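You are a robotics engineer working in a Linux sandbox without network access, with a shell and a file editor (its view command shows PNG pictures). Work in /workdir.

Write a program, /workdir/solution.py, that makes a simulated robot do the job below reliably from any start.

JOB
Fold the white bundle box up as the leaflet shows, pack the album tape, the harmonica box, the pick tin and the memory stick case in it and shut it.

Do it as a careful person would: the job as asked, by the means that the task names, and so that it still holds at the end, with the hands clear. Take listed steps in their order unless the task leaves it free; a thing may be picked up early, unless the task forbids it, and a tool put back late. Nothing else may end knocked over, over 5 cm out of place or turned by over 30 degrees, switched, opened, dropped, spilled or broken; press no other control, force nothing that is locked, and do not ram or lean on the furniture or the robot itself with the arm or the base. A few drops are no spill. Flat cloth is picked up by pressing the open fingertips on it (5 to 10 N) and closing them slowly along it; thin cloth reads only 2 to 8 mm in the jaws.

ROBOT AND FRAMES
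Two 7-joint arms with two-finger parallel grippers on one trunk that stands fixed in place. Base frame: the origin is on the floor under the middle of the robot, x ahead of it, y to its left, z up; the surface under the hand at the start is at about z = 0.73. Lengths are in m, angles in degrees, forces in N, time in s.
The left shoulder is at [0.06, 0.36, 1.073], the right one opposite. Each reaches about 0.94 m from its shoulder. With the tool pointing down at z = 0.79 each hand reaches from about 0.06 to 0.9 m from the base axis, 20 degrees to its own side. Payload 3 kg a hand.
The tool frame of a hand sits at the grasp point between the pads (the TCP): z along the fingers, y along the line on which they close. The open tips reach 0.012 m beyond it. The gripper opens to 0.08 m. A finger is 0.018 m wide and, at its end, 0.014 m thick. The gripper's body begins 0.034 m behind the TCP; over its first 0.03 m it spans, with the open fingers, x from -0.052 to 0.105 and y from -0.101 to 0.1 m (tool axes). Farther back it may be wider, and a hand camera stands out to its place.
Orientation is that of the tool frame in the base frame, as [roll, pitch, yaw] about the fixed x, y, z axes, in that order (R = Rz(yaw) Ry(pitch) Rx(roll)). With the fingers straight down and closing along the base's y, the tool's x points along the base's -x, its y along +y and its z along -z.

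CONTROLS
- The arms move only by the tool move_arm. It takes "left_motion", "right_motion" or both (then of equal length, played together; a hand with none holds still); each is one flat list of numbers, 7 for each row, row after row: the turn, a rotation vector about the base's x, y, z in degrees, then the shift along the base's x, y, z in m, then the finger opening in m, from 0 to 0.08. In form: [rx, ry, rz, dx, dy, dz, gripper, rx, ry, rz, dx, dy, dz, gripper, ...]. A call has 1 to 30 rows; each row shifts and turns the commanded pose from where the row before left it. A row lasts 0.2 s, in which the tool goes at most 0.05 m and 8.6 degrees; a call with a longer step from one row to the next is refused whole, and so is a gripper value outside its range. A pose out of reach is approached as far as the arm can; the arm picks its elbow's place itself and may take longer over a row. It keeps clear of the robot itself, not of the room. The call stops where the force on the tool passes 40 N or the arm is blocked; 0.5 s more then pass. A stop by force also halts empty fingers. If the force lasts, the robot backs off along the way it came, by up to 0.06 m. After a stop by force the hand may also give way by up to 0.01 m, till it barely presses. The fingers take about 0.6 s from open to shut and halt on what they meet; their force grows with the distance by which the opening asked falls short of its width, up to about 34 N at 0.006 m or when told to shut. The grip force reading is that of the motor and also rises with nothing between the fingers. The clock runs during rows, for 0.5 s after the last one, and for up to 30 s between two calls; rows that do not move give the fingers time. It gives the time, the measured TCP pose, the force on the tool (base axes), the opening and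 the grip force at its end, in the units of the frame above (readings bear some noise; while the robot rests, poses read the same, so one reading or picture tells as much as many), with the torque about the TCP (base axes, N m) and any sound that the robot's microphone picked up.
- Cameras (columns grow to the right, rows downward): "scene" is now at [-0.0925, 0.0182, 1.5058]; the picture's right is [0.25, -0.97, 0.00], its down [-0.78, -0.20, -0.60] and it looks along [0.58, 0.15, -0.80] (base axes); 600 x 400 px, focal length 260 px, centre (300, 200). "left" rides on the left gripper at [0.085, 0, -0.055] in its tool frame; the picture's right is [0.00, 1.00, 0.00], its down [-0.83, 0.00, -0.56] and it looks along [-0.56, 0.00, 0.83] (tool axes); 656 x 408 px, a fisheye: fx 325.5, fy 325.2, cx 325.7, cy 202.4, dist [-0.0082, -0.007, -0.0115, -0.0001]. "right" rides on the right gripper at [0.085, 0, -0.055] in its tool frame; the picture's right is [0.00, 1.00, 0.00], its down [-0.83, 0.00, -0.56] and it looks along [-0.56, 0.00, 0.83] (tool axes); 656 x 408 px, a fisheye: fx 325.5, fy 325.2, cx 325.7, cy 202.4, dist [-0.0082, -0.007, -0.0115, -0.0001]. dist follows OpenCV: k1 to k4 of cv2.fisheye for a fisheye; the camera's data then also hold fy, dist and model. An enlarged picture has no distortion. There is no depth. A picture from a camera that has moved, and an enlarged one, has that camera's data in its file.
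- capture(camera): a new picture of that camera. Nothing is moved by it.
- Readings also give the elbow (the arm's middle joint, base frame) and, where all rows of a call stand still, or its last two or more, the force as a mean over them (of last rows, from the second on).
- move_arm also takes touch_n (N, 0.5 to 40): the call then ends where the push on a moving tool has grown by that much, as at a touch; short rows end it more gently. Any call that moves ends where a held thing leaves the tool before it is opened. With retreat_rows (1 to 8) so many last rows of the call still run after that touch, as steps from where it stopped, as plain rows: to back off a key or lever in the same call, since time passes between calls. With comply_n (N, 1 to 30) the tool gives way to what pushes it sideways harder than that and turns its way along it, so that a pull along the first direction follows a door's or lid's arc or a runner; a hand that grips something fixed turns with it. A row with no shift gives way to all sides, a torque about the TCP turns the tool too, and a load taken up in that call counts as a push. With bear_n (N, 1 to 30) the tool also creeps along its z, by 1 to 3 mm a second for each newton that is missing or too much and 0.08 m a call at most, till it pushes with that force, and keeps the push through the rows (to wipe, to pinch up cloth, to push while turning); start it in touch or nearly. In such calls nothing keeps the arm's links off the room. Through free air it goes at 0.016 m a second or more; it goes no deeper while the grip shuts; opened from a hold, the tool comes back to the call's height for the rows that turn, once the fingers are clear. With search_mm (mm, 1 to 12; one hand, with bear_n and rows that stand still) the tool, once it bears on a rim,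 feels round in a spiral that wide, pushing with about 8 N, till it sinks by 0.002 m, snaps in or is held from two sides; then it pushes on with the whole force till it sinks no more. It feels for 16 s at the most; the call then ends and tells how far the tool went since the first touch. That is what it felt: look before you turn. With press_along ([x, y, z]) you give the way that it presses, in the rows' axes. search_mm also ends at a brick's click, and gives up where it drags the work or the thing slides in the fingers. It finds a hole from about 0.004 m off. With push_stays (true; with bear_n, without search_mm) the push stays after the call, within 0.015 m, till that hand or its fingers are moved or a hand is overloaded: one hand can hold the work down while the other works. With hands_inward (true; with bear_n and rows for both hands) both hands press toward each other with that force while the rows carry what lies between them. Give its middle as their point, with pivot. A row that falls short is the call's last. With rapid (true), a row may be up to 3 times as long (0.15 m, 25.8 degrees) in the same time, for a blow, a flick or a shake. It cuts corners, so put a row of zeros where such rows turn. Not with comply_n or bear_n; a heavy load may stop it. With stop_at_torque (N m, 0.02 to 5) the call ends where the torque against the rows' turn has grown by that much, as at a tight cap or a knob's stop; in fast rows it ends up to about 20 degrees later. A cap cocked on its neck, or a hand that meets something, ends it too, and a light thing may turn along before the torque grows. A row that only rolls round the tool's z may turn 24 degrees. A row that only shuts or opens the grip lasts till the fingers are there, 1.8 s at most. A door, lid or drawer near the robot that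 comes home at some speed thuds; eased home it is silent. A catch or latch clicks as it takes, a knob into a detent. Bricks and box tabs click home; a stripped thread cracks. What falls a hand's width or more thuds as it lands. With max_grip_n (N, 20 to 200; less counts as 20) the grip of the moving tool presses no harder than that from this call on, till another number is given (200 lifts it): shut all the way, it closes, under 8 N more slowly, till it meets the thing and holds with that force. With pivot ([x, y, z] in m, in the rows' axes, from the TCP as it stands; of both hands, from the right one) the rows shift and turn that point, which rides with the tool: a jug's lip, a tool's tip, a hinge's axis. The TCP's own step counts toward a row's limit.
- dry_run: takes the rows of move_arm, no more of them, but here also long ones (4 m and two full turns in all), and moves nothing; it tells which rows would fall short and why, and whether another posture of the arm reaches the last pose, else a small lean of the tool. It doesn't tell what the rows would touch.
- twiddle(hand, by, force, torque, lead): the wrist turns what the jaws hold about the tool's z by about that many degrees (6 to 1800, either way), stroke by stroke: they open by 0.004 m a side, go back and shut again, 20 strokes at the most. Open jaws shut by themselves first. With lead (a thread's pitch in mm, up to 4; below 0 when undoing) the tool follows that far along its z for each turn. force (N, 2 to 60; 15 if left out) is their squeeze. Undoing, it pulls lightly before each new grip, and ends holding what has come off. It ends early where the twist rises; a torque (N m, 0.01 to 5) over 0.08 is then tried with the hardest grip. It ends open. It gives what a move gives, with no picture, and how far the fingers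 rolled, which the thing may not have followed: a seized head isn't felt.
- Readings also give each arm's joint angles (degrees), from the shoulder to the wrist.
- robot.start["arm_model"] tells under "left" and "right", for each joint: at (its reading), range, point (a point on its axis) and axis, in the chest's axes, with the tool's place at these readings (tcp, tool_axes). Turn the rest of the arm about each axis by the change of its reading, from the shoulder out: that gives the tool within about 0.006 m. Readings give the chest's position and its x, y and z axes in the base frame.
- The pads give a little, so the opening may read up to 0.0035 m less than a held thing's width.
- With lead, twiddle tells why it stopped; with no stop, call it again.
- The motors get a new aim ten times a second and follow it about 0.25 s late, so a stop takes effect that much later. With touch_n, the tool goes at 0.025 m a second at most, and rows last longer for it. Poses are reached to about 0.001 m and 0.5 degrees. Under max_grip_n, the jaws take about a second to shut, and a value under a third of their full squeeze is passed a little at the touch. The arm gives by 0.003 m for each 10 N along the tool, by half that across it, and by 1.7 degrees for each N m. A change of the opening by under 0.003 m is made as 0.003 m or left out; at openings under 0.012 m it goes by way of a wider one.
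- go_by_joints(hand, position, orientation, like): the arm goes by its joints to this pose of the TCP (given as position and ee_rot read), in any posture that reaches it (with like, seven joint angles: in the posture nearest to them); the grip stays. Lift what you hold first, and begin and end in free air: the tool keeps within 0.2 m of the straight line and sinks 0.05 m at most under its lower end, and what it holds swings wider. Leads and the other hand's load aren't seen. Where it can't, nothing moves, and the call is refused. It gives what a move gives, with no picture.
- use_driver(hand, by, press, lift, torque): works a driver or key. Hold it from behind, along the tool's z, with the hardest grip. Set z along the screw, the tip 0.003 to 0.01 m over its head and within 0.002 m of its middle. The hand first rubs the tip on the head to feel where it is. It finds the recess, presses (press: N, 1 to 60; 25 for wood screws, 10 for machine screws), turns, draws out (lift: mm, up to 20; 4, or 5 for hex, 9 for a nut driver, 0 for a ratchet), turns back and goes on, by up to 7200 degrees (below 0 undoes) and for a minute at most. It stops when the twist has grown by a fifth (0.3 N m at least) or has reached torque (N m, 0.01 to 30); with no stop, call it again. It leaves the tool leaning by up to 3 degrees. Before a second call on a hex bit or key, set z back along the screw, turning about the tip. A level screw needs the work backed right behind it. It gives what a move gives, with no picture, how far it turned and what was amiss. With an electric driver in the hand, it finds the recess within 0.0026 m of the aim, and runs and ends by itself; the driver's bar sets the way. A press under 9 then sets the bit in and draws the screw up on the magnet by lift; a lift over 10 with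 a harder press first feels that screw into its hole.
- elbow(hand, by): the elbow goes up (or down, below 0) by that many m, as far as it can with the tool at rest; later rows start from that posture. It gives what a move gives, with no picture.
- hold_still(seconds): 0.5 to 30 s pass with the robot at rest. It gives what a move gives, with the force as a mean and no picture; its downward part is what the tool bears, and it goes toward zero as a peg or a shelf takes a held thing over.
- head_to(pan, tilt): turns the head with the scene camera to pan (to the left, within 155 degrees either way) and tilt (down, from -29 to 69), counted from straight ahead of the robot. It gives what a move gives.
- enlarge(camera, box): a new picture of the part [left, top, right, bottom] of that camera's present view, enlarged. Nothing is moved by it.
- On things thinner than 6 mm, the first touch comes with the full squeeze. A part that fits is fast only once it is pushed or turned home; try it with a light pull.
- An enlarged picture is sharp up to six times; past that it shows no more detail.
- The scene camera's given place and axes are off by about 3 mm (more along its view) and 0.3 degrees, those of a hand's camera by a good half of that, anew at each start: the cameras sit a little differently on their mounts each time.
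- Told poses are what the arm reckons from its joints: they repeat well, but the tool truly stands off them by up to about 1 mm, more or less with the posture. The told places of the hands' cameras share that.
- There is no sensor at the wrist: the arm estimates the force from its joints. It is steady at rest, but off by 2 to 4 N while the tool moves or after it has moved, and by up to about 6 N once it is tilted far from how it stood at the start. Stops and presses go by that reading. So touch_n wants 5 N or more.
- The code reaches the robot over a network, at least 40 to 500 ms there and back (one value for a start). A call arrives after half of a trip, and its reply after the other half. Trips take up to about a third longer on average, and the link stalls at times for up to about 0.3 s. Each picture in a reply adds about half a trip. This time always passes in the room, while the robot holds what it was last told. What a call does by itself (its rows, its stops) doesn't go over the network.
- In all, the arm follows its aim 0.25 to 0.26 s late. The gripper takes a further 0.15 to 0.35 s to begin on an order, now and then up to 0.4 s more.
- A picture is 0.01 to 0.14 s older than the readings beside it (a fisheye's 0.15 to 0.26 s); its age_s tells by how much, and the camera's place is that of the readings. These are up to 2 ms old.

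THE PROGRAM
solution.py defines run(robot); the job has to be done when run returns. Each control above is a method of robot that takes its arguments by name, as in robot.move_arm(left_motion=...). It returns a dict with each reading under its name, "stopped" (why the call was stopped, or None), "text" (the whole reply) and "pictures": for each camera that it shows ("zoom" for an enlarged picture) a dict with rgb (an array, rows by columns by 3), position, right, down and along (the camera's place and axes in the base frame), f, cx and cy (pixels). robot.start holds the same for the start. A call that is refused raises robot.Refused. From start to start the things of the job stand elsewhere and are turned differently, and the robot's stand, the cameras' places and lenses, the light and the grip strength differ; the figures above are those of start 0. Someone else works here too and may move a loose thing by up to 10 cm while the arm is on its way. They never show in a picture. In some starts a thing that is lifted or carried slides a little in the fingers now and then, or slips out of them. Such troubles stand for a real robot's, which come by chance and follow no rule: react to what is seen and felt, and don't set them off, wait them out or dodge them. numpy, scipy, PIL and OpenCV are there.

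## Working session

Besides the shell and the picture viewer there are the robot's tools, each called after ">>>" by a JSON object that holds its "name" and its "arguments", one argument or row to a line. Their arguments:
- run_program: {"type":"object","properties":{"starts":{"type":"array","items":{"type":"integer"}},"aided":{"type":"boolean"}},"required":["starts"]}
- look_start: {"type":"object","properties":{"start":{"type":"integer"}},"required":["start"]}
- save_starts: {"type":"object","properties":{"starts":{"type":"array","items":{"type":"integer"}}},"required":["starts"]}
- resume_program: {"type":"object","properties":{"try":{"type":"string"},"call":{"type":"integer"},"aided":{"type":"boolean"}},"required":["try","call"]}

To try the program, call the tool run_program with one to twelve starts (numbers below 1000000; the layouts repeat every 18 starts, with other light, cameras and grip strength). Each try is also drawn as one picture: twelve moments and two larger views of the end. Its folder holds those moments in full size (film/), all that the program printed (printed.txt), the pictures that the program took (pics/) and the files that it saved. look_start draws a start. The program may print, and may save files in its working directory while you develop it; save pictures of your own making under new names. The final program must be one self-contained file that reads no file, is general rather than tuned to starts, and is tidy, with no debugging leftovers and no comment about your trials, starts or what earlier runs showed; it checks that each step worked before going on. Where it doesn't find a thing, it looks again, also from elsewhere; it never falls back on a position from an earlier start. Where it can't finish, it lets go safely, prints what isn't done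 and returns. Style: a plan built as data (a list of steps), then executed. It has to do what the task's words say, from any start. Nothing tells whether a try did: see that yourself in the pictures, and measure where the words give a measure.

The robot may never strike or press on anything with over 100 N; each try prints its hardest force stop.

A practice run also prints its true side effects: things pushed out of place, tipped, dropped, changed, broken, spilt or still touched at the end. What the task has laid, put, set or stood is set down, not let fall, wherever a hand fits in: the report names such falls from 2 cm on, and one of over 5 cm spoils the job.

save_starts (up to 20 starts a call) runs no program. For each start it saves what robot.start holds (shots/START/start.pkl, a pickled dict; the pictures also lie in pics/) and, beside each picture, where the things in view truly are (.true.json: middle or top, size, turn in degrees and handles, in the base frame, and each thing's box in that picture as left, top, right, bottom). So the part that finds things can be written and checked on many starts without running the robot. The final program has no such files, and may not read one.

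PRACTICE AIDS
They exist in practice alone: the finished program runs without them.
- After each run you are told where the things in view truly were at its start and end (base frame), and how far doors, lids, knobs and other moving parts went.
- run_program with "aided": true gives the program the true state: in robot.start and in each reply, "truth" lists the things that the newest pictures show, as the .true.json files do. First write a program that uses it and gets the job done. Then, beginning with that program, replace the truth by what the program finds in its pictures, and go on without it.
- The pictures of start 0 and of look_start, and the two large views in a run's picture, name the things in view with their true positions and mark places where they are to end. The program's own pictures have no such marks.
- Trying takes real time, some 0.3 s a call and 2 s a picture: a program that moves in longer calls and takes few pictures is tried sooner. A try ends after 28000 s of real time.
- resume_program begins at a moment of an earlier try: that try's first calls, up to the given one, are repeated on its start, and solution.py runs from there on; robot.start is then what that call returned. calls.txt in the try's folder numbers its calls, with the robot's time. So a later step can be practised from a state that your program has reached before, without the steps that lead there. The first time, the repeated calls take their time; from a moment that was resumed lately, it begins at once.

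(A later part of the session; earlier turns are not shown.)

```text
truly, at the end (base frame, m): white bundle box wall top middle [0.517, -0.123, 0.783], turned to 88.9 degrees (shut 90.0, open 0.0); white bundle box lid middle [0.509, -0.033, 0.781], turned to 93.7 degrees (shut 90.0, open 0.0); white bundle box back wall middle [0.502, 0.047, 0.757], turned to 87.7 degrees (shut 90.0, open 0.0); white bundle box front wall middle [0.517, -0.126, 0.757], turned to 89.4 degrees (shut 90.0, open 0.0); white bundle box inner wall middle [0.517, -0.119, 0.758], turned to 90.3 degrees (shut 90.0, open 0.0); bundle goods board middle [0.497, -0.276, 0.742], turned -99.0 degrees; white bundle box lid flap middle [0.516, -0.115, 0.757], turned to 86.1 degrees (shut 90.0, open 0.0); white bundle box left back ear middle [0.424, 0.036, 0.757], turned to 89.5 degrees (shut 90.0, open 0.0); white bundle box left front ear middle [0.44, -0.13, 0.757], turned to 89.6 degrees (shut 90.0, open 0.0); white bundle box left lid wing middle [0.408, -0.045, 0.761], turned to 92.1 degrees (shut 90.0, open 0.0); white bundle box left side middle [0.403, -0.049, 0.757], turned to 89.9 degrees (shut 90.0, open 0.0); white bundle box right side middle [0.616, -0.03, 0.757], turned to 89.5 degrees (shut 90.0, open 0.0); box leaflet middle [0.817, 0.106, 0.863], turned -93.0 degrees
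truly, parts that move: white bundle box front wall turns from 90 (shut) to 0 (open) degrees: -0 at the start, -0.1 to 91.1 on the way, 89.4 at the end; white bundle box wall top turns from 90 (shut) to 0 (open) degrees: -0 at the start, -0 to 97.6 on the way, 88.9 at the end; white bundle box inner wall turns from 90 (shut) to 0 (open) degrees: -0 at the start, -0 to 111.4 on the way, 90.3 at the end; white bundle box left front ear turns from 90 (shut) to 0 (open) degrees: -0 at the start, -15.5 to 172 on the way, 89.6 at the end; white bundle box left side turns from 90 (shut) to 0 (open) degrees: 0 at the start, 0 to 143.3 on the way, 89.9 at the end; white bundle box right front ear turns from 90 (shut) to 0 (open) degrees: -0 at the start, -3.5 to 172 on the way, 89.6 at the end; white bundle box right side turns from 90 (shut) to 0 (open) degrees: 0 at the start, 0 to 136.9 on the way, 89.5 at the end; white bundle box back wall turns from 90 (shut) to 0 (open) degrees: -0 at the start, -0.3 to 90.5 on the way, 87.7 at the end
The box is folded, packed and shut.

start 219: the program ran to its end; ended at 675 s after 352 calls; force stops 0; side effects: none; picture: runs/125_start219/film.png
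truly, at the start (base frame, m): white bundle box middle [0.45, 0.168, 0.731], turned 13.0 degrees; album tape middle [0.596, -0.163, 0.773], turned -84.0 degrees; white bundle box inside top [0.449, 0.169, 0.733], turned 13.0 degrees; harmonica box middle [0.507, -0.172, 0.751], turned -84.0 degrees; pick tin middle [0.417, -0.131, 0.748], turned -84.0 degrees; memory stick case middle [0.427, -0.226, 0.747], turned -84.0 degrees; white bundle box right side middle [0.579, 0.197, 0.731], turned to 0.0 degrees (shut 90.0, open 0.0); white bundle box right front ear middle [0.603, 0.087, 0.731], turned to -0.0 degrees (shut 90.0, open 0.0); white bundle box front wall middle [0.474, 0.058, 0.731], turned to -0.0 degrees (shut 90.0, open 0.0); white bundle box wall top middle [0.481, 0.03, 0.731], turned to -0.0 degrees (shut 90.0, open 0.0); white bundle box right back ear middle [0.554, 0.306, 0.731], turned to 0.0 degrees (shut 90.0, open 0.0); white bundle box back wall middle [0.425, 0.277, 0.731], turned to -0.0 degrees (shut 90.0, open 0.0); white bundle box inner wall middle [0.487, 0.002, 0.731], turned to -0.0 degrees (shut 90.0, open 0.0); box leaflet middle [0.81, 0.226, 0.863], turned -79.0 degrees; white bundle box left side middle [0.321, 0.139, 0.731], turned to 0.0 degrees (shut 90.0, open 0.0); white bundle box left front ear middle [0.346, 0.029, 0.731], turned to -0.0 degrees (shut 90.0, open 0.0)
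truly, at the end (base frame, m): white bundle box wall top middle [0.523, -0.028, 0.783], turned to 88.4 degrees (shut 90.0, open 0.0); white bundle box lid middle [0.514, 0.062, 0.781], turned to 93.2 degrees (shut 90.0, open 0.0); white bundle box back wall middle [0.507, 0.142, 0.757], turned to 87.6 degrees (shut 90.0, open 0.0); white bundle box front wall middle [0.523, -0.032, 0.757], turned to 89.4 degrees (shut 90.0, open 0.0); bundle goods board middle [0.502, -0.173, 0.742], turned -84.0 degrees; white bundle box inner wall middle [0.523, -0.025, 0.758], turned to 90.8 degrees (shut 90.0, open 0.0); white bundle box lid flap middle [0.522, -0.02, 0.759], turned to 86.5 degrees (shut 90.0, open 0.0); white bundle box left front ear middle [0.446, -0.036, 0.757], turned to 89.6 degrees (shut 90.0, open 0.0); white bundle box left lid wing middle [0.415, 0.049, 0.761], turned to 94.1 degrees (shut 90.0, open 0.0); white bundle box left side middle [0.409, 0.044, 0.757], turned to 90.2 degrees (shut 90.0, open 0.0); white bundle box right side middle [0.621, 0.065, 0.757], turned to 89.4 degrees (shut 90.0, open 0.0); box leaflet middle [0.81, 0.226, 0.863], turned -79.0 degrees
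truly, parts that move: white bundle box right side turns from 90 (shut) to 0 (open) degrees: 0 at the start, 0 to 135.3 on the way, 89.4 at the end; white bundle box right front ear turns from 90 (shut) to 0 (open) degrees: -0 at the start, -1.3 to 172 on the way, 89.6 at the end; white bundle box front wall turns from 90 (shut) to 0 (open) degrees: -0 at the start, -0.1 to 91.1 on the way, 89.4 at the end; white bundle box wall top turns from 90 (shut) to 0 (open) degrees: -0 at the start, -0 to 97.8 on the way, 88.4 at the end; white bundle box right back ear turns from 90 (shut) to 0 (open) degrees: 0 at the start, -1.3 to 164 on the way, 89.5 at the end; white bundle box back wall turns from 90 (shut) to 0 (open) degrees: -0 at the start, -0.1 to 90.5 on the way, 87.6 at the end; white bundle box inner wall turns from 90 (shut) to 0 (open) degrees: -0 at the start, -0 to 111 on the way, 90.8 at the end; white bundle box left side turns from 90 (shut) to 0 (open) degrees: 0 at the start, 0 to 142.4 on the way, 90.2 at the end
start the near side's crease: the card has sprung back
The box is folded, packed and shut.

start 220: the program ran to its end; ended at 628 s after 346 calls; force stops 1, the hardest at 40 N; side effects: none; picture: runs/125_start220/film.png
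truly, at the start (base frame, m): white bundle box middle [0.462, 0.224, 0.731], turned 18.0 degrees; album tape middle [0.536, -0.065, 0.773], turned -78.0 degrees; white bundle box inside top [0.461, 0.226, 0.733], turned 18.0 degrees; harmonica box middle [0.448, -0.083, 0.751], turned -78.0 degrees; pick tin middle [0.354, -0.051, 0.748], turned -78.0 degrees; memory stick case middle [0.373, -0.144, 0.747], turned -78.0 degrees; white bundle box right side middle [0.588, 0.264, 0.731], turned to 0.0 degrees (shut 90.0, open 0.0); white bundle box back wall middle [0.428, 0.331, 0.731], turned to -0.0 degrees (shut 90.0, open 0.0); white bundle box front wall middle [0.495, 0.117, 0.731], turned to -0.0 degrees (shut 90.0, open 0.0); white bundle box wall top middle [0.504, 0.09, 0.731], turned to -0.0 degrees (shut 90.0, open 0.0); white bundle box right back ear middle [0.554, 0.37, 0.731], turned to 0.0 degrees (shut 90.0, open 0.0); white bundle box right front ear middle [0.621, 0.157, 0.731], turned to -0.0 degrees (shut 90.0, open 0.0); white bundle box left side middle [0.336, 0.184, 0.731], turned to 0.0 degrees (shut 90.0, open 0.0); box leaflet middle [0.741, 0.33, 0.863], turned -90.0 degrees; white bundle box inner wall middle [0.513, 0.063, 0.731], turned to -0.0 degrees (shut 90.0, open 0.0); bundle goods board middle [0.443, -0.084, 0.742], turned -78.0 degrees
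truly, at the end (base frame, m): white bundle box middle [0.49, 0.161, 0.731], turned 5.0 degrees; white bundle box wall top middle [0.497, 0.078, 0.783], turned to 87.9 degrees (shut 90.0, open 0.0); white bundle box lid middle [0.49, 0.168, 0.78], turned to 94.3 degrees (shut 90.0, open 0.0); white bundle box back wall middle [0.483, 0.248, 0.757], turned to 87.7 degrees (shut 90.0, open 0.0); white bundle box front wall middle [0.497, 0.075, 0.757], turned to 89.4 degrees (shut 90.0, open 0.0); white bundle box inner wall middle [0.497, 0.082, 0.758], turned to 91.3 degrees (shut 90.0, open 0.0); white bundle box lid flap middle [0.497, 0.086, 0.756], turned to 85.4 degrees (shut 90.0, open 0.0); white bundle box left back ear middle [0.406, 0.238, 0.757], turned to 89.5 degrees (shut 90.0, open 0.0); bundle goods board middle [0.443, -0.084, 0.742], turned -78.0 degrees; white bundle box left front ear middle [0.42, 0.072, 0.757], turned to 89.6 degrees (shut 90.0, open 0.0); white bundle box left lid wing middle [0.39, 0.157, 0.76], turned to 93.7 degrees (shut 90.0, open 0.0); white bundle box left side middle [0.384, 0.152, 0.757], turned to 90.0 degrees (shut 90.0, open 0.0); white bundle box right side middle [0.597, 0.17, 0.757], turned to 89.6 degrees (shut 90.0, open 0.0); box leaflet middle [0.741, 0.33, 0.863], turned -90.0 degrees
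truly, parts that move: white bundle box right side turns from 90 (shut) to 0 (open) degrees: 0 at the start, 0 to 137.1 on the way, 89.6 at the end; white bundle box back wall turns from 90 (shut) to 0 (open) degrees: -0 at the start, -0.1 to 90.5 on the way, 87.7 at the end; white bundle box front wall turns from 90 (shut) to 0 (open) degrees: -0 at the start, -0.1 to 91.1 on the way, 89.4 at the end; white bundle box wall top turns from 90 (shut) to 0 (open) degrees: -0 at the start, -0 to 88.3 on the way, 87.9 at the end; white bundle box right back ear turns from 90 (shut) to 0 (open) degrees: 0 at the start, -3.9 to 161.6 on the way, 89.6 at the end; white bundle box right front ear turns from 90 (shut) to 0 (open) degrees: -0 at the start, -3.7 to 172 on the way, 89.6 at the end; white bundle box left side turns from 90 (shut) to 0 (open) degrees: 0 at the start, 0 to 142.8 on the way, 90 at the end; white bundle box inner wall turns from 90 (shut) to 0 (open) degrees: -0 at the start, -0 to 112.7 on the way, 91.3 at the end
The box is folded, packed and shut.

start 221: the program ran to its end; ended at 602 s after 344 calls; force stops 0; side effects: none; picture: runs/125_start221/film.png
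truly, at the start (base frame, m): white bundle box middle [0.489, 0.069, 0.731], turned 6.0 degrees; album tape middle [0.409, -0.286, 0.773], turned 107.0 degrees; white bundle box inside top [0.489, 0.07, 0.733], turned 6.0 degrees; harmonica box middle [0.496, -0.26, 0.751], turned 107.0 degrees; pick tin middle [0.591, -0.283, 0.748], turned 107.0 degrees; memory stick case middle [0.564, -0.192, 0.747], turned 107.0 degrees; bundle goods board middle [0.5, -0.258, 0.742], turned 107.0 degrees; white bundle box back wall middle [0.477, 0.18, 0.731], turned to -0.0 degrees (shut 90.0, open 0.0); white bundle box right side middle [0.62, 0.083, 0.731], turned to 0.0 degrees (shut 90.0, open 0.0); white bundle box right back ear middle [0.608, 0.194, 0.731], turned to 0.0 degrees (shut 90.0, open 0.0); white bundle box front wall middle [0.501, -0.043, 0.731], turned to -0.0 degrees (shut 90.0, open 0.0); white bundle box left side middle [0.358, 0.054, 0.731], turned to 0.0 degrees (shut 90.0, open 0.0); white bundle box left back ear middle [0.346, 0.165, 0.731], turned to 0.0 degrees (shut 90.0, open 0.0); white bundle box wall top middle [0.505, -0.072, 0.731], turned to -0.0 degrees (shut 90.0, open 0.0); white bundle box lid middle [0.465, 0.287, 0.731], turned to 0.0 degrees (shut 90.0, open 0.0); white bundle box right front ear middle [0.633, -0.029, 0.731], turned to -0.0 degrees (shut 90.0, open 0.0)
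truly, at the end (base frame, m): white bundle box wall top middle [0.526, -0.092, 0.783], turned to 88.4 degrees (shut 90.0, open 0.0); white bundle box lid middle [0.517, -0.002, 0.781], turned to 93.6 degrees (shut 90.0, open 0.0); white bundle box back wall middle [0.51, 0.078, 0.757], turned to 87.7 degrees (shut 90.0, open 0.0); white bundle box front wall middle [0.526, -0.095, 0.757], turned to 89.4 degrees (shut 90.0, open 0.0); white bundle box inner wall middle [0.525, -0.088, 0.758], turned to 90.8 degrees (shut 90.0, open 0.0); white bundle box lid flap middle [0.525, -0.084, 0.758], turned to 86.2 degrees (shut 90.0, open 0.0); bundle goods board middle [0.5, -0.258, 0.742], turned 107.0 degrees; white bundle box left back ear middle [0.433, 0.067, 0.757], turned to 89.5 degrees (shut 90.0, open 0.0); white bundle box left front ear middle [0.449, -0.099, 0.757], turned to 89.6 degrees (shut 90.0, open 0.0); white bundle box left lid wing middle [0.418, -0.014, 0.761], turned to 95.9 degrees (shut 90.0, open 0.0); white bundle box right side middle [0.624, 0.001, 0.757], turned to 89.5 degrees (shut 90.0, open 0.0); white bundle box left side middle [0.412, -0.019, 0.757], turned to 90.1 degrees (shut 90.0, open 0.0); box leaflet middle [0.803, 0.11, 0.863], turned -90.0 degrees
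truly, parts that move: white bundle box back wall turns from 90 (shut) to 0 (open) degrees: -0 at the start, -0.1 to 90.5 on the way, 87.7 at the end; white bundle box right side turns from 90 (shut) to 0 (open) degrees: 0 at the start, 0 to 136.7 on the way, 89.5 at the end; white bundle box right back ear turns from 90 (shut) to 0 (open) degrees: 0 at the start, -3.2 to 163.3 on the way, 89.4 at the end; white bundle box front wall turns from 90 (shut) to 0 (open) degrees: -0 at the start, -0.1 to 91.1 on the way, 89.4 at the end; white bundle box left side turns from 90 (shut) to 0 (open) degrees: 0 at the start, 0 to 141.2 on the way, 90.1 at the end; white bundle box left back ear turns from 90 (shut) to 0 (open) degrees: 0 at the start, -11 to 157.9 on the way, 89.5 at the end; white bundle box wall top turns from 90 (shut) to 0 (open) degrees: -0 at the start, -0 to 97.9 on the way, 88.4 at the end; white bundle box lid turns from 90 (shut) to 0 (open) degrees: 0 at the start, -0.7 to 93.6 on the way, 93.6 at the end
The box is folded, packed and shut.

start 222: the program ran to its end; ended at 612 s after 344 calls; force stops 0; side effects: none; picture: runs/125_start222/film.png
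truly, at the start (base frame, m): white bundle box middle [0.495, 0.185, 0.731], turned 13.0 degrees; album tape middle [0.592, -0.144, 0.773], turned -86.0 degrees; white bundle box inside top [0.495, 0.187, 0.733], turned 13.0 degrees; harmonica box middle [0.502, -0.151, 0.751], turned -86.0 degrees; pick tin middle [0.413, -0.107, 0.748], turned -86.0 degrees; memory stick case middle [0.42, -0.202, 0.747], turned -86.0 degrees; white bundle box right back ear middle [0.6, 0.323, 0.731], turned to 0.0 degrees (shut 90.0, open 0.0); bundle goods board middle [0.497, -0.151, 0.742], turned -86.0 degrees; white bundle box right side middle [0.624, 0.214, 0.731], turned to 0.0 degrees (shut 90.0, open 0.0); white bundle box right lid wing middle [0.566, 0.429, 0.731], turned to 0.0 degrees (shut 90.0, open 0.0); box leaflet middle [0.824, 0.193, 0.863], turned -86.0 degrees; white bundle box back wall middle [0.471, 0.295, 0.731], turned to -0.0 degrees (shut 90.0, open 0.0); white bundle box lid middle [0.448, 0.399, 0.731], turned to 0.0 degrees (shut 90.0, open 0.0); white bundle box right front ear middle [0.649, 0.104, 0.731], turned to -0.0 degrees (shut 90.0, open 0.0); white bundle box lid flap middle [0.425, 0.499, 0.731], turned to 0.0 degrees (shut 90.0, open 0.0); white bundle box front wall middle [0.52, 0.076, 0.731], turned to -0.0 degrees (shut 90.0, open 0.0)
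truly, at the end (base frame, m): white bundle box middle [0.515, 0.076, 0.731], turned 5.0 degrees; white bundle box wall top middle [0.522, -0.008, 0.783], turned to 88.7 degrees (shut 90.0, open 0.0); white bundle box lid middle [0.514, 0.082, 0.781], turned to 93.4 degrees (shut 90.0, open 0.0); white bundle box back wall middle [0.507, 0.163, 0.757], turned to 87.8 degrees (shut 90.0, open 0.0); white bundle box front wall middle [0.522, -0.011, 0.757], turned to 89.4 degrees (shut 90.0, open 0.0); bundle goods board middle [0.497, -0.151, 0.742], turned -86.0 degrees; white bundle box inner wall middle [0.522, -0.004, 0.758], turned to 90.5 degrees (shut 90.0, open 0.0); white bundle box lid flap middle [0.521, 0.001, 0.758], turned to 86.4 degrees (shut 90.0, open 0.0); white bundle box left back ear middle [0.43, 0.152, 0.757], turned to 89.5 degrees (shut 90.0, open 0.0); white bundle box left front ear middle [0.445, -0.014, 0.757], turned to 89.6 degrees (shut 90.0, open 0.0); white bundle box left lid wing middle [0.414, 0.071, 0.761], turned to 92.1 degrees (shut 90.0, open 0.0); white bundle box left side middle [0.409, 0.066, 0.757], turned to 89.7 degrees (shut 90.0, open 0.0); white bundle box right side middle [0.621, 0.085, 0.757], turned to 89.4 degrees (shut 90.0, open 0.0); box leaflet middle [0.824, 0.193, 0.863], turned -86.0 degrees
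truly, parts that move: white bundle box right back ear turns from 90 (shut) to 0 (open) degrees: 0 at the start, -5.8 to 163.9 on the way, 89.5 at the end; white bundle box right side turns from 90 (shut) to 0 (open) degrees: 0 at the start, 0 to 138.4 on the way, 89.4 at the end; white bundle box right lid wing turns from 90 (shut) to 0 (open) degrees: 0 at the start, 0 to 167.9 on the way, 98.4 at the end; white bundle box back wall turns from 90 (shut) to 0 (open) degrees: -0 at the start, -0.3 to 90.5 on the way, 87.8 at the end; white bundle box lid turns from 90 (shut) to 0 (open) degrees: 0 at the start, -0.8 to 93.4 on the way, 93.4 at the end; white bundle box right front ear turns from 90 (shut) to 0 (open) degrees: -0 at the start, -5.7 to 172 on the way, 89.6 at the end; white bundle box lid flap turns from 90 (shut) to 0 (open) degrees: 0 at the start, 0 to 111.3 on the way, 86.4 at the end; white bundle box front wall turns from 90 (shut) to 0 (open) degrees: -0 at the start, -0.1 to 90.6 on the way, 89.4 at the end
raise the front wall: the card has sprung back
The box is folded, packed and shut.

start 223: the program ran to its end; ended at 763 s after 429 calls; force stops 0; side effects: none; picture: runs/125_start223/film.png
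truly, at the start (base frame, m): white bundle box middle [0.458, 0.266, 0.731], turned -11.0 degrees; album tape middle [0.531, -0.107, 0.773], turned -95.0 degrees; white bundle box inside top [0.458, 0.268, 0.733], turned -11.0 degrees; harmonica box middle [0.441, -0.098, 0.751], turned -95.0 degrees; pick tin middle [0.361, -0.041, 0.748], turned -95.0 degrees; memory stick case middle [0.352, -0.135, 0.747], turned -95.0 degrees; box leaflet middle [0.748, 0.263, 0.863], turned -91.0 degrees; white bundle box right back ear middle [0.608, 0.351, 0.731], turned to 0.0 degrees (shut 90.0, open 0.0); white bundle box right side middle [0.587, 0.242, 0.731], turned to 0.0 degrees (shut 90.0, open 0.0); white bundle box back wall middle [0.479, 0.377, 0.731], turned to -0.0 degrees (shut 90.0, open 0.0); white bundle box right lid wing middle [0.619, 0.462, 0.731], turned to 0.0 degrees (shut 90.0, open 0.0); white bundle box lid middle [0.499, 0.482, 0.731], turned to 0.0 degrees (shut 90.0, open 0.0); white bundle box right front ear middle [0.566, 0.131, 0.731], turned to -0.0 degrees (shut 90.0, open 0.0); bundle goods board middle [0.436, -0.098, 0.742], turned -95.0 degrees; white bundle box front wall middle [0.437, 0.156, 0.731], turned to -0.0 degrees (shut 90.0, open 0.0); white bundle box left back ear middle [0.349, 0.401, 0.731], turned to 0.0 degrees (shut 90.0, open 0.0)
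truly, at the end (base frame, m): white bundle box middle [0.497, 0.132, 0.731], turned 5.0 degrees; white bundle box wall top middle [0.505, 0.049, 0.783], turned to 87.7 degrees (shut 90.0, open 0.0); white bundle box lid middle [0.497, 0.139, 0.78], turned to 94.0 degrees (shut 90.0, open 0.0); white bundle box back wall middle [0.489, 0.219, 0.757], turned to 87.7 degrees (shut 90.0, open 0.0); white bundle box front wall middle [0.505, 0.045, 0.757], turned to 89.4 degrees (shut 90.0, open 0.0); white bundle box inner wall middle [0.505, 0.052, 0.758], turned to 91.5 degrees (shut 90.0, open 0.0); white bundle box lid flap middle [0.504, 0.057, 0.757], turned to 85.8 degrees (shut 90.0, open 0.0); bundle goods board middle [0.436, -0.098, 0.742], turned -95.0 degrees; white bundle box left front ear middle [0.428, 0.041, 0.757], turned to 89.6 degrees (shut 90.0, open 0.0); white bundle box left lid wing middle [0.396, 0.126, 0.76], turned to 91.2 degrees (shut 90.0, open 0.0); white bundle box left side middle [0.391, 0.122, 0.757], turned to 89.9 degrees (shut 90.0, open 0.0); white bundle box right side middle [0.604, 0.142, 0.757], turned to 89.5 degrees (shut 90.0, open 0.0); box leaflet middle [0.748, 0.263, 0.863], turned -91.0 degrees
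truly, parts that move: white bundle box right back ear turns from 90 (shut) to 0 (open) degrees: 0 at the start, 0 to 161.1 on the way, 89.6 at the end; white bundle box right side turns from 90 (shut) to 0 (open) degrees: 0 at the start, 0 to 132.7 on the way, 89.5 at the end; white bundle box back wall turns from 90 (shut) to 0 (open) degrees: -0 at the start, -0.2 to 90.5 on the way, 87.7 at the end; white bundle box right lid wing turns from 90 (shut) to 0 (open) degrees: 0 at the start, 0 to 167.2 on the way, 98 at the end; white bundle box lid turns from 90 (shut) to 0 (open) degrees: 0 at the start, -0.7 to 94 on the way, 94 at the end; white bundle box right front ear turns from 90 (shut) to 0 (open) degrees: -0 at the start, -0 to 170.2 on the way, 89.6 at the end; white bundle box front wall turns from 90 (shut) to 0 (open) degrees: -0 at the start, -0.2 to 91 on the way, 89.4 at the end; white bundle box left back ear turns from 90 (shut) to 0 (open) degrees: 0 at the start, -9.8 to 159.6 on the way, 89.5 at the end
start the near side's crease: the card has sprung back
start the near side's crease: the card has sprung back
start the near side's crease: the card has sprung back
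raise the sides: could not start the near side's crease
start the near side's crease: the card has sprung back
The box is folded, packed and shut.

start 224: the program ran to its end; ended at 658 s after 357 calls; force stops 0; side effects: none; picture: runs/125_start224/film.png
truly, at the start (base frame, m): white bundle box middle [0.561, 0.267, 0.731], turned -2.0 degrees; album tape middle [0.572, -0.175, 0.773], turned -173.0 degrees; white bundle box inside top [0.562, 0.269, 0.733], turned -2.0 degrees; harmonica box middle [0.561, -0.085, 0.751], turned -173.0 degrees; pick tin middle [0.599, 0.005, 0.748], turned -173.0 degrees; memory stick case middle [0.505, -0.007, 0.747], turned -173.0 degrees; white bundle box left side middle [0.429, 0.271, 0.731], turned to 0.0 degrees (shut 90.0, open 0.0); white bundle box left front ear middle [0.426, 0.158, 0.731], turned to -0.0 degrees (shut 90.0, open 0.0); white bundle box left back ear middle [0.433, 0.383, 0.731], turned to 0.0 degrees (shut 90.0, open 0.0); bundle goods board middle [0.56, -0.08, 0.742], turned -173.0 degrees; white bundle box front wall middle [0.558, 0.155, 0.731], turned to -0.0 degrees (shut 90.0, open 0.0); white bundle box back wall middle [0.565, 0.379, 0.731], turned to -0.0 degrees (shut 90.0, open 0.0); white bundle box wall top middle [0.557, 0.126, 0.731], turned to -0.0 degrees (shut 90.0, open 0.0); white bundle box inner wall middle [0.556, 0.097, 0.731], turned to -0.0 degrees (shut 90.0, open 0.0); white bundle box left lid wing middle [0.446, 0.493, 0.731], turned to 0.0 degrees (shut 90.0, open 0.0); white bundle box right side middle [0.694, 0.263, 0.731], turned to 0.0 degrees (shut 90.0, open 0.0)
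truly, at the end (base frame, m): white bundle box wall top middle [0.524, 0.091, 0.783], turned to 85.7 degrees (shut 90.0, open 0.0); white bundle box lid middle [0.515, 0.182, 0.78], turned to 93.8 degrees (shut 90.0, open 0.0); white bundle box back wall middle [0.508, 0.262, 0.757], turned to 87.7 degrees (shut 90.0, open 0.0); white bundle box front wall middle [0.524, 0.088, 0.757], turned to 89.5 degrees (shut 90.0, open 0.0); white bundle box inner wall middle [0.524, 0.095, 0.758], turned to 93.5 degrees (shut 90.0, open 0.0); white bundle box lid flap middle [0.523, 0.1, 0.757], turned to 86.0 degrees (shut 90.0, open 0.0); bundle goods board middle [0.56, -0.082, 0.742], turned -173.0 degrees; white bundle box left front ear middle [0.447, 0.084, 0.757], turned to 89.6 degrees (shut 90.0, open 0.0); white bundle box left lid wing middle [0.415, 0.169, 0.761], turned to 91.3 degrees (shut 90.0, open 0.0); white bundle box left side middle [0.41, 0.164, 0.757], turned to 90.2 degrees (shut 90.0, open 0.0); white bundle box right side middle [0.622, 0.185, 0.757], turned to 89.5 degrees (shut 90.0, open 0.0); box leaflet middle [0.879, 0.3, 0.863], turned -89.0 degrees
truly, parts that move: white bundle box left side turns from 90 (shut) to 0 (open) degrees: 0 at the start, 0 to 141.9 on the way, 90.2 at the end; white bundle box left front ear turns from 90 (shut) to 0 (open) degrees: -0 at the start, -12.2 to 172 on the way, 89.6 at the end; white bundle box left back ear turns from 90 (shut) to 0 (open) degrees: 0 at the start, -12.4 to 157.1 on the way, 89.5 at the end; white bundle box front wall turns from 90 (shut) to 0 (open) degrees: -0 at the start, -0.1 to 91 on the way, 89.5 at the end; white bundle box back wall turns from 90 (shut) to 0 (open) degrees: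 -0 at the start, -0.2 to 90.5 on the way, 87.7 at the end; white bundle box wall top turns from 90 (shut) to 0 (open) degrees: -0 at the start, -0 to 96.7 on the way, 85.7 at the end; white bundle box inner wall turns from 90 (shut) to 0 (open) degrees: -0 at the start, -0 to 112.2 on the way, 93.5 at the end; white bundle box left lid wing turns from 90 (shut) to 0 (open) degrees: 0 at the start, 0 to 156.6 on the way, 91.3 at the end
pack the pick tin: stopped in row 4 (right hand): the held thing left the tool; the commanded pose is now the measured one
The box is folded, packed and shut.

start 225: the program ran to its end; ended at 608 s after 346 calls; force stops 0; side effects: none; picture: runs/125_start225/film.png
truly, at the start (base frame, m): white bundle box middle [0.534, 0.239, 0.731], turned 20.0 degrees; album tape middle [0.633, -0.107, 0.773], turned -95.0 degrees; white bundle box inside top [0.534, 0.241, 0.733], turned 20.0 degrees; harmonica box middle [0.543, -0.098, 0.751], turned -95.0 degrees; pick tin middle [0.463, -0.041, 0.748], turned -95.0 degrees; memory stick case middle [0.455, -0.135, 0.747], turned -95.0 degrees; bundle goods board middle [0.538, -0.098, 0.742], turned -95.0 degrees; white bundle box back wall middle [0.496, 0.345, 0.731], turned to -0.0 degrees (shut 90.0, open 0.0); white bundle box left back ear middle [0.372, 0.3, 0.731], turned to 0.0 degrees (shut 90.0, open 0.0); white bundle box left side middle [0.41, 0.195, 0.731], turned to 0.0 degrees (shut 90.0, open 0.0); white bundle box lid middle [0.46, 0.446, 0.731], turned to -0.0 degrees (shut 90.0, open 0.0); white bundle box right back ear middle [0.621, 0.389, 0.731], turned to 0.0 degrees (shut 90.0, open 0.0); white bundle box front wall middle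 [0.572, 0.134, 0.731], turned to -0.0 degrees (shut 90.0, open 0.0); white bundle box left lid wing middle [0.344, 0.408, 0.731], turned to 0.0 degrees (shut 90.0, open 0.0); white bundle box right side middle [0.659, 0.284, 0.731], turned to 0.0 degrees (shut 90.0, open 0.0); white bundle box left front ear middle [0.448, 0.089, 0.731], turned to -0.0 degrees (shut 90.0, open 0.0)
truly, at the end (base frame, m): white bundle box wall top middle [0.521, 0.047, 0.783], turned to 88.8 degrees (shut 90.0, open 0.0); white bundle box lid middle [0.513, 0.137, 0.78], turned to 94.1 degrees (shut 90.0, open 0.0); white bundle box back wall middle [0.507, 0.217, 0.757], turned to 87.7 degrees (shut 90.0, open 0.0); bundle goods board middle [0.538, -0.098, 0.742], turned -95.0 degrees; white bundle box front wall middle [0.521, 0.043, 0.757], turned to 89.4 degrees (shut 90.0, open 0.0); white bundle box inner wall middle [0.52, 0.05, 0.758], turned to 90.4 degrees (shut 90.0, open 0.0); white bundle box lid flap middle [0.52, 0.055, 0.756], turned to 85.7 degrees (shut 90.0, open 0.0); white bundle box left back ear middle [0.429, 0.207, 0.757], turned to 89.5 degrees (shut 90.0, open 0.0); white bundle box left front ear middle [0.444, 0.04, 0.757], turned to 89.6 degrees (shut 90.0, open 0.0); white bundle box left lid wing middle [0.412, 0.126, 0.76], turned to 91.2 degrees (shut 90.0, open 0.0); white bundle box left side middle [0.408, 0.121, 0.757], turned to 90.0 degrees (shut 90.0, open 0.0); white bundle box right side middle [0.62, 0.139, 0.757], turned to 89.5 degrees (shut 90.0, open 0.0); box leaflet middle [0.854, 0.328, 0.863], turned -86.0 degrees
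truly, parts that move: white bundle box back wall turns from 90 (shut) to 0 (open) degrees: -0 at the start, -0.3 to 90.5 on the way, 87.7 at the end; white bundle box left back ear turns from 90 (shut) to 0 (open) degrees: 0 at the start, -15.3 to 158.9 on the way, 89.5 at the end; white bundle box left side turns from 90 (shut) to 0 (open) degrees: 0 at the start, 0 to 143.2 on the way, 90 at the end; white bundle box lid turns from 90 (shut) to 0 (open) degrees: -0 at the start, -0.7 to 94.1 on the way, 94.1 at the end; white bundle box right back ear turns from 90 (shut) to 0 (open) degrees: 0 at the start, -6.5 to 161.7 on the way, 89.6 at the end; white bundle box front wall turns from 90 (shut) to 0 (open) degrees: -0 at the start, -0.1 to 91 on the way, 89.4 at the end; white bundle box left lid wing turns from 90 (shut) to 0 (open) degrees: 0 at the start, 0 to 158 on the way, 91.2 at the end; white bundle box right side turns from 90 (shut) to 0 (open) degrees: 0 at the start, 0 to 138.8 on the way, 89.5 at the end
The box is folded, packed and shut.

start 226: the program ran to its end; ended at 724 s after 361 calls; force stops 1, the hardest at 40 N; side effects: none; picture: runs/125_start226/film.png
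truly, at the start (base frame, m): white bundle box middle [0.561, 0.186, 0.731], turned 27.0 degrees; album tape middle [0.685, -0.1, 0.773], turned -74.0 degrees; white bundle box inside top [0.56, 0.188, 0.733], turned 27.0 degrees; harmonica box middle [0.599, -0.124, 0.751], turned -74.0 degrees; pick tin middle [0.503, -0.099, 0.748], turned -74.0 degrees; memory stick case middle [0.529, -0.19, 0.747], turned -74.0 degrees; bundle goods board middle [0.594, -0.126, 0.742], turned -74.0 degrees; white bundle box right back ear middle [0.627, 0.346, 0.731], turned to 0.0 degrees (shut 90.0, open 0.0); white bundle box back wall middle [0.51, 0.286, 0.731], turned to -0.0 degrees (shut 90.0, open 0.0); white bundle box right side middle [0.679, 0.247, 0.731], turned to 0.0 degrees (shut 90.0, open 0.0); white bundle box right lid wing middle [0.567, 0.44, 0.731], turned to 0.0 degrees (shut 90.0, open 0.0); white bundle box lid middle [0.46, 0.381, 0.731], turned to -0.0 degrees (shut 90.0, open 0.0); white bundle box right front ear middle [0.73, 0.147, 0.731], turned to -0.0 degrees (shut 90.0, open 0.0); white bundle box front wall middle [0.613, 0.086, 0.731], turned to -0.0 degrees (shut 90.0, open 0.0); white bundle box left back ear middle [0.393, 0.225, 0.731], turned to 0.0 degrees (shut 90.0, open 0.0); box leaflet middle [0.898, 0.269, 0.863], turned -95.0 degrees
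truly, at the end (base frame, m): white bundle box middle [0.535, 0.13, 0.731], turned 5.0 degrees; white bundle box wall top middle [0.542, 0.046, 0.783], turned to 86.8 degrees (shut 90.0, open 0.0); white bundle box lid middle [0.534, 0.137, 0.78], turned to 93.8 degrees (shut 90.0, open 0.0); white bundle box back wall middle [0.527, 0.217, 0.757], turned to 87.7 degrees (shut 90.0, open 0.0); white bundle box front wall middle [0.543, 0.043, 0.757], turned to 89.4 degrees (shut 90.0, open 0.0); white bundle box inner wall middle [0.542, 0.05, 0.758], turned to 92.4 degrees (shut 90.0, open 0.0); white bundle box lid flap middle [0.542, 0.055, 0.757], turned to 85.9 degrees (shut 90.0, open 0.0); white bundle box left back ear middle [0.45, 0.206, 0.757], turned to 89.5 degrees (shut 90.0, open 0.0); bundle goods board middle [0.594, -0.126, 0.742], turned -74.0 degrees; white bundle box left front ear middle [0.466, 0.039, 0.757], turned to 89.6 degrees (shut 90.0, open 0.0); white bundle box left lid wing middle [0.432, 0.124, 0.76], turned to 88.0 degrees (shut 90.0, open 0.0); white bundle box right side middle [0.641, 0.139, 0.757], turned to 89.5 degrees (shut 90.0, open 0.0); white bundle box left side middle [0.429, 0.12, 0.757], turned to 90.0 degrees (shut 90.0, open 0.0); box leaflet middle [0.898, 0.269, 0.863], turned -95.0 degrees
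truly, parts that move: white bundle box right back ear turns from 90 (shut) to 0 (open) degrees: 0 at the start, 0 to 162.4 on the way, 89.6 at the end; white bundle box back wall turns from 90 (shut) to 0 (open) degrees: -0 at the start, -0.2 to 90.5 on the way, 87.7 at the end; white bundle box right side turns from 90 (shut) to 0 (open) degrees: 0 at the start, 0 to 133.6 on the way, 89.5 at the end; white bundle box right lid wing turns from 90 (shut) to 0 (open) degrees: 0 at the start, 0 to 167.8 on the way, 98.7 at the end; white bundle box lid turns from 90 (shut) to 0 (open) degrees: -0 at the start, -0.7 to 93.8 on the way, 93.8 at the end; white bundle box right front ear turns from 90 (shut) to 0 (open) degrees: -0 at the start, -0 to 171.7 on the way, 89.7 at the end; white bundle box front wall turns from 90 (shut) to 0 (open) degrees: -0 at the start, -0.1 to 91.1 on the way, 89.4 at the end; white bundle box left back ear turns from 90 (shut) to 0 (open) degrees: 0 at the start, -8 to 156.4 on the way, 89.5 at the end
start the near side's crease: the card has sprung back
The box is folded, packed and shut.

start 227: the program ran to its end; ended at 578 s after 343 calls; force stops 0; side effects: none; picture: runs/125_start227/film.png
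truly, at the start (base frame, m): white bundle box middle [0.545, 0.122, 0.731], turned 13.0 degrees; album tape middle [0.62, -0.234, 0.773], turned -105.0 degrees; white bundle box inside top [0.544, 0.124, 0.733], turned 13.0 degrees; harmonica box middle [0.533, -0.21, 0.751], turned -105.0 degrees; pick tin middle [0.464, -0.139, 0.748], turned -105.0 degrees; memory stick case middle [0.439, -0.231, 0.747], turned -105.0 degrees; bundle goods board middle [0.528, -0.209, 0.742], turned -105.0 degrees; white bundle box right side middle [0.673, 0.152, 0.731], turned to 0.0 degrees (shut 90.0, open 0.0); white bundle box back wall middle [0.519, 0.232, 0.731], turned to -0.0 degrees (shut 90.0, open 0.0); white bundle box right back ear middle [0.648, 0.261, 0.731], turned to 0.0 degrees (shut 90.0, open 0.0); box leaflet middle [0.853, 0.147, 0.863], turned -91.0 degrees; white bundle box front wall middle [0.57, 0.013, 0.731], turned to -0.0 degrees (shut 90.0, open 0.0); white bundle box lid middle [0.495, 0.336, 0.731], turned to 0.0 degrees (shut 90.0, open 0.0); white bundle box right front ear middle [0.699, 0.043, 0.731], turned to -0.0 degrees (shut 90.0, open 0.0); white bundle box right lid wing middle [0.613, 0.367, 0.731], turned to 0.0 degrees (shut 90.0, open 0.0); white bundle box left side middle [0.416, 0.092, 0.731], turned to 0.0 degrees (shut 90.0, open 0.0)
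truly, at the end (base frame, m): white bundle box middle [0.508, 0.04, 0.731], turned 4.0 degrees; white bundle box wall top middle [0.513, -0.043, 0.783], turned to 83.7 degrees (shut 90.0, open 0.0); white bundle box lid middle [0.507, 0.047, 0.781], turned to 93.4 degrees (shut 90.0, open 0.0); white bundle box back wall middle [0.502, 0.128, 0.757], turned to 87.6 degrees (shut 90.0, open 0.0); white bundle box front wall middle [0.513, -0.046, 0.757], turned to 89.5 degrees (shut 90.0, open 0.0); white bundle box inner wall middle [0.513, -0.039, 0.758], turned to 95.5 degrees (shut 90.0, open 0.0); white bundle box lid flap middle [0.513, -0.035, 0.758], turned to 86.4 degrees (shut 90.0, open 0.0); bundle goods board middle [0.528, -0.209, 0.742], turned -105.0 degrees; white bundle box left back ear middle [0.425, 0.119, 0.757], turned to 89.5 degrees (shut 90.0, open 0.0); white bundle box left front ear middle [0.436, -0.048, 0.757], turned to 89.6 degrees (shut 90.0, open 0.0); white bundle box left lid wing middle [0.406, 0.038, 0.761], turned to 90.0 degrees (shut 90.0, open 0.0); white bundle box left side middle [0.402, 0.034, 0.757], turned to 90.0 degrees (shut 90.0, open 0.0); white bundle box right side middle [0.614, 0.047, 0.757], turned to 89.4 degrees (shut 90.0, open 0.0); box leaflet middle [0.853, 0.147, 0.863], turned -91.0 degrees
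truly, parts that move: white bundle box right side turns from 90 (shut) to 0 (open) degrees: 0 at the start, 0 to 136.1 on the way, 89.4 at the end; white bundle box back wall turns from 90 (shut) to 0 (open) degrees: -0 at the start, -0.1 to 90.5 on the way, 87.6 at the end; white bundle box right back ear turns from 90 (shut) to 0 (open) degrees: 0 at the start, -2.4 to 162.4 on the way, 89.5 at the end; white bundle box front wall turns from 90 (shut) to 0 (open) degrees: -0 at the start, -0.1 to 91 on the way, 89.5 at the end; white bundle box lid turns from 90 (shut) to 0 (open) degrees: 0 at the start, -0.7 to 93.4 on the way, 93.4 at the end; white bundle box right front ear turns from 90 (shut) to 0 (open) degrees: -0 at the start, -2.4 to 170.9 on the way, 89.6 at the end; white bundle box right lid wing turns from 90 (shut) to 0 (open) degrees: 0 at the start, 0 to 168.1 on the way, 97.4 at the end; white bundle box left side turns from 90 (shut) to 0 (open) degrees: 0 at the start, -0.1 to 141 on the way, 90 at the end
The box is folded, packed and shut.
```

```bash
cd /workdir/runs/125_start216; ls; ls pics | tail -75 | tr '\n' ' '; tail -95 calls.txt | cut -c1-150
```

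```text
calls.txt
film
film.png
pics
printed.txt
solution.py
258_left.png 259_right.json 259_right.png 265_scene.json 265_scene.png 266_left.json 266_left.png 267_right.json 267_right.png 276_left.json 276_left.png 277_scene.json 277_scene.png 280_scene.json 280_scene.png 281_left.json 281_left.png 282_right.json 282_right.png 291_left.json 291_left.png 292_scene.json 292_scene.png 296_scene.json 296_scene.png 297_left.json 297_left.png 298_right.json 298_right.png 301_right.json 301_right.png 303_right.json 303_right.png 305_right.json 305_right.png 310_left.json 310_left.png 311_scene.json 311_scene.png 312_right.json 312_right.png 320_right.json 320_right.png 322_right.json 322_right.png 330_scene.json 330_scene.png 331_left.json 331_left.png 332_right.json 332_right.png 334_right.json 334_right.png 336_right.json 336_right.png 343_scene.json 343_scene.png 344_left.json 344_left.png 345_right.json 345_right.png 347_right.json 347_right.png 349_right.json 349_right.png 356_scene.json 356_scene.png 357_left.json 357_left.png 358_right.json 358_right.png 360_right.json 360_right.png 362_right.json 362_right.png 235 388.7 s capture
236 390.4 s move_arm
237 392.1 s move_arm
238 393.3 s move_arm
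239 395.2 s move_arm
240 400.8 s move_arm
241 406.8 s move_arm
242 411.3 s move_arm
243 411.6 s capture
244 411.7 s capture
245 415.1 s go_by_joints
246 416.9 s move_arm
247 417.2 s capture
248 417.3 s capture
249 417.5 s capture
250 419.2 s move_arm
251 421.0 s move_arm
252 422.4 s move_arm
253 424.3 s move_arm
254 430.1 s move_arm
255 436.0 s move_arm
256 440.5 s move_arm
257 440.9 s capture
258 441.0 s capture
259 443.0 s move_arm
260 449.0 s move_arm
261 452.7 s move_arm
262 453.1 s capture
263 453.2 s capture
264 453.3 s capture
265 457.5 s move_arm
266 460.1 s move_arm
267 460.4 s capture
268 461.9 s move_arm
269 462.2 s capture
270 463.8 s move_arm
271 464.2 s capture
272 467.2 s move_arm
273 469.2 s move_arm
274 471.3 s move_arm
275 475.0 s move_arm
276 475.3 s capture
277 475.4 s capture
278 475.7 s capture
279 476.7 s move_arm
280 480.3 s move_arm
281 482.4 s move_arm
282 484.9 s move_arm
283 487.1 s move_arm
284 489.1 s move_arm
285 491.1 s move_arm
286 491.4 s capture
287 493.0 s move_arm
288 493.3 s capture
289 496.9 s move_arm
290 500.2 s move_arm
291 504.5 s go_by_joints
292 505.6 s move_arm
293 507.0 s go_by_joints
294 508.2 s move_arm
295 508.5 s capture
296 508.6 s capture
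297 508.8 s capture
298 511.4 s move_arm
299 511.7 s capture
300 514.1 s move_arm
301 514.5 s capture
302 518.0 s move_arm
303 521.3 s move_arm
304 524.0 s go_by_joints
305 524.7 s move_arm
306 526.2 s go_by_joints
307 527.5 s move_arm
308 527.8 s capture
309 527.9 s capture
310 528.0 s capture
311 532.4 s move_arm
312 532.7 s capture
313 534.6 s move_arm
314 534.9 s capture
315 538.5 s move_arm
316 541.8 s move_arm
317 542.8 s go_by_joints
318 543.6 s move_arm
319 545.1 s go_by_joints
320 546.4 s move_arm
321 546.7 s capture
322 546.8 s capture
323 546.9 s capture
324 550.5 s move_arm
325 550.9 s capture
326 552.9 s move_arm
327 553.3 s capture
328 556.8 s move_arm
329 560.1 s move_arm
```

View /workdir/runs/125_start216/film.png

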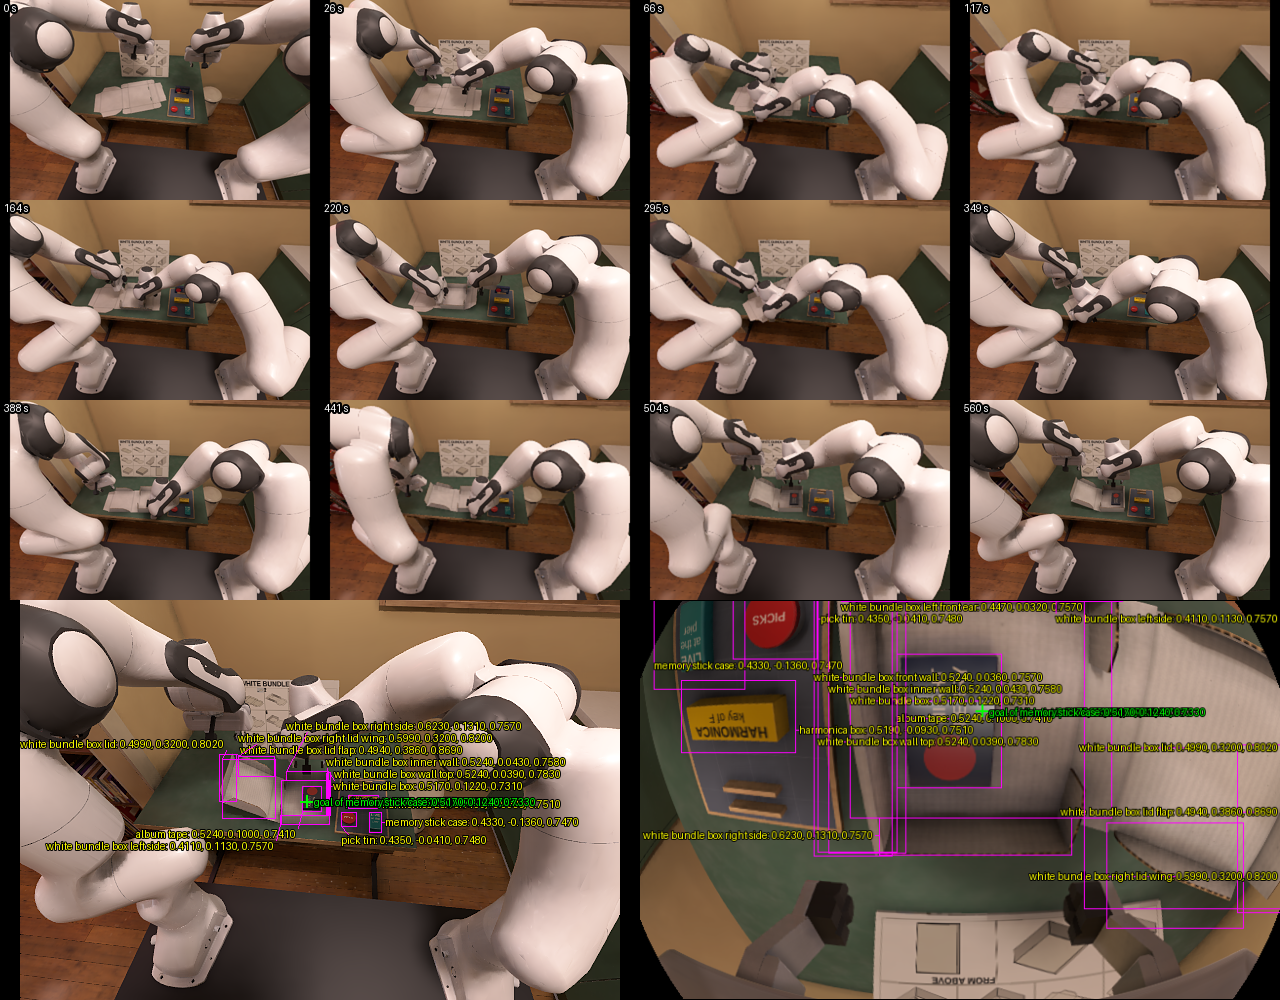

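```bash
cd /workdir/runs/125_start216/pics; python3 - <<'E'
from PIL import Image,ImageDraw
n=['303_right','305_right','312_right','320_right','322_right','336_right']
W=Image.new('RGB',(656*2,408*3))
for i,k in enumerate(n):
    im=Image.open(k+'.png').convert('RGB'); ImageDraw.Draw(im).text((5,5),k,fill='yellow'); W.paste(im,(656*(i%2),408*(i//2)))
W.save('/tmp/a.png')
E
cat 312_right.json; cat 322_right.json; cat 305_right.json
```

```text
{"position": [0.4421, 0.1443, 0.9178], "right": [-0.082, 0.9966, 0.0006], "down": [0.8218, 0.0673, 0.5658], "along": [0.5639, 0.0469, -0.8245], "f": 325.5, "cx": 325.7, "cy": 202.4, "fy": 325.2, "dist": [-0.0082, -0.007, -0.0115, -0.0001], "model": "fisheye", "age_s": 0.233}{"position": [0.4386, 0.112, 0.8594], "right": [-0.084, 0.9965, -0.0005], "down": [0.8217, 0.0696, 0.5657], "along": [0.5637, 0.0471, -0.8247], "f": 325.5, "cx": 325.7, "cy": 202.4, "fy": 325.2, "dist": [-0.0082, -0.007, -0.0115, -0.0001], "model": "fisheye", "age_s": 0.254}{"position": [0.6048, -0.2132, 0.8957], "right": [-0.9995, 0.0316, -0.0022], "down": [0.0248, 0.8262, 0.5629], "along": [0.0196, 0.5626, -0.8265], "f": 325.5, "cx": 325.7, "cy": 202.4, "fy": 325.2, "dist": [-0.0082, -0.007, -0.0115, -0.0001], "model": "fisheye", "age_s": 0.258}
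```

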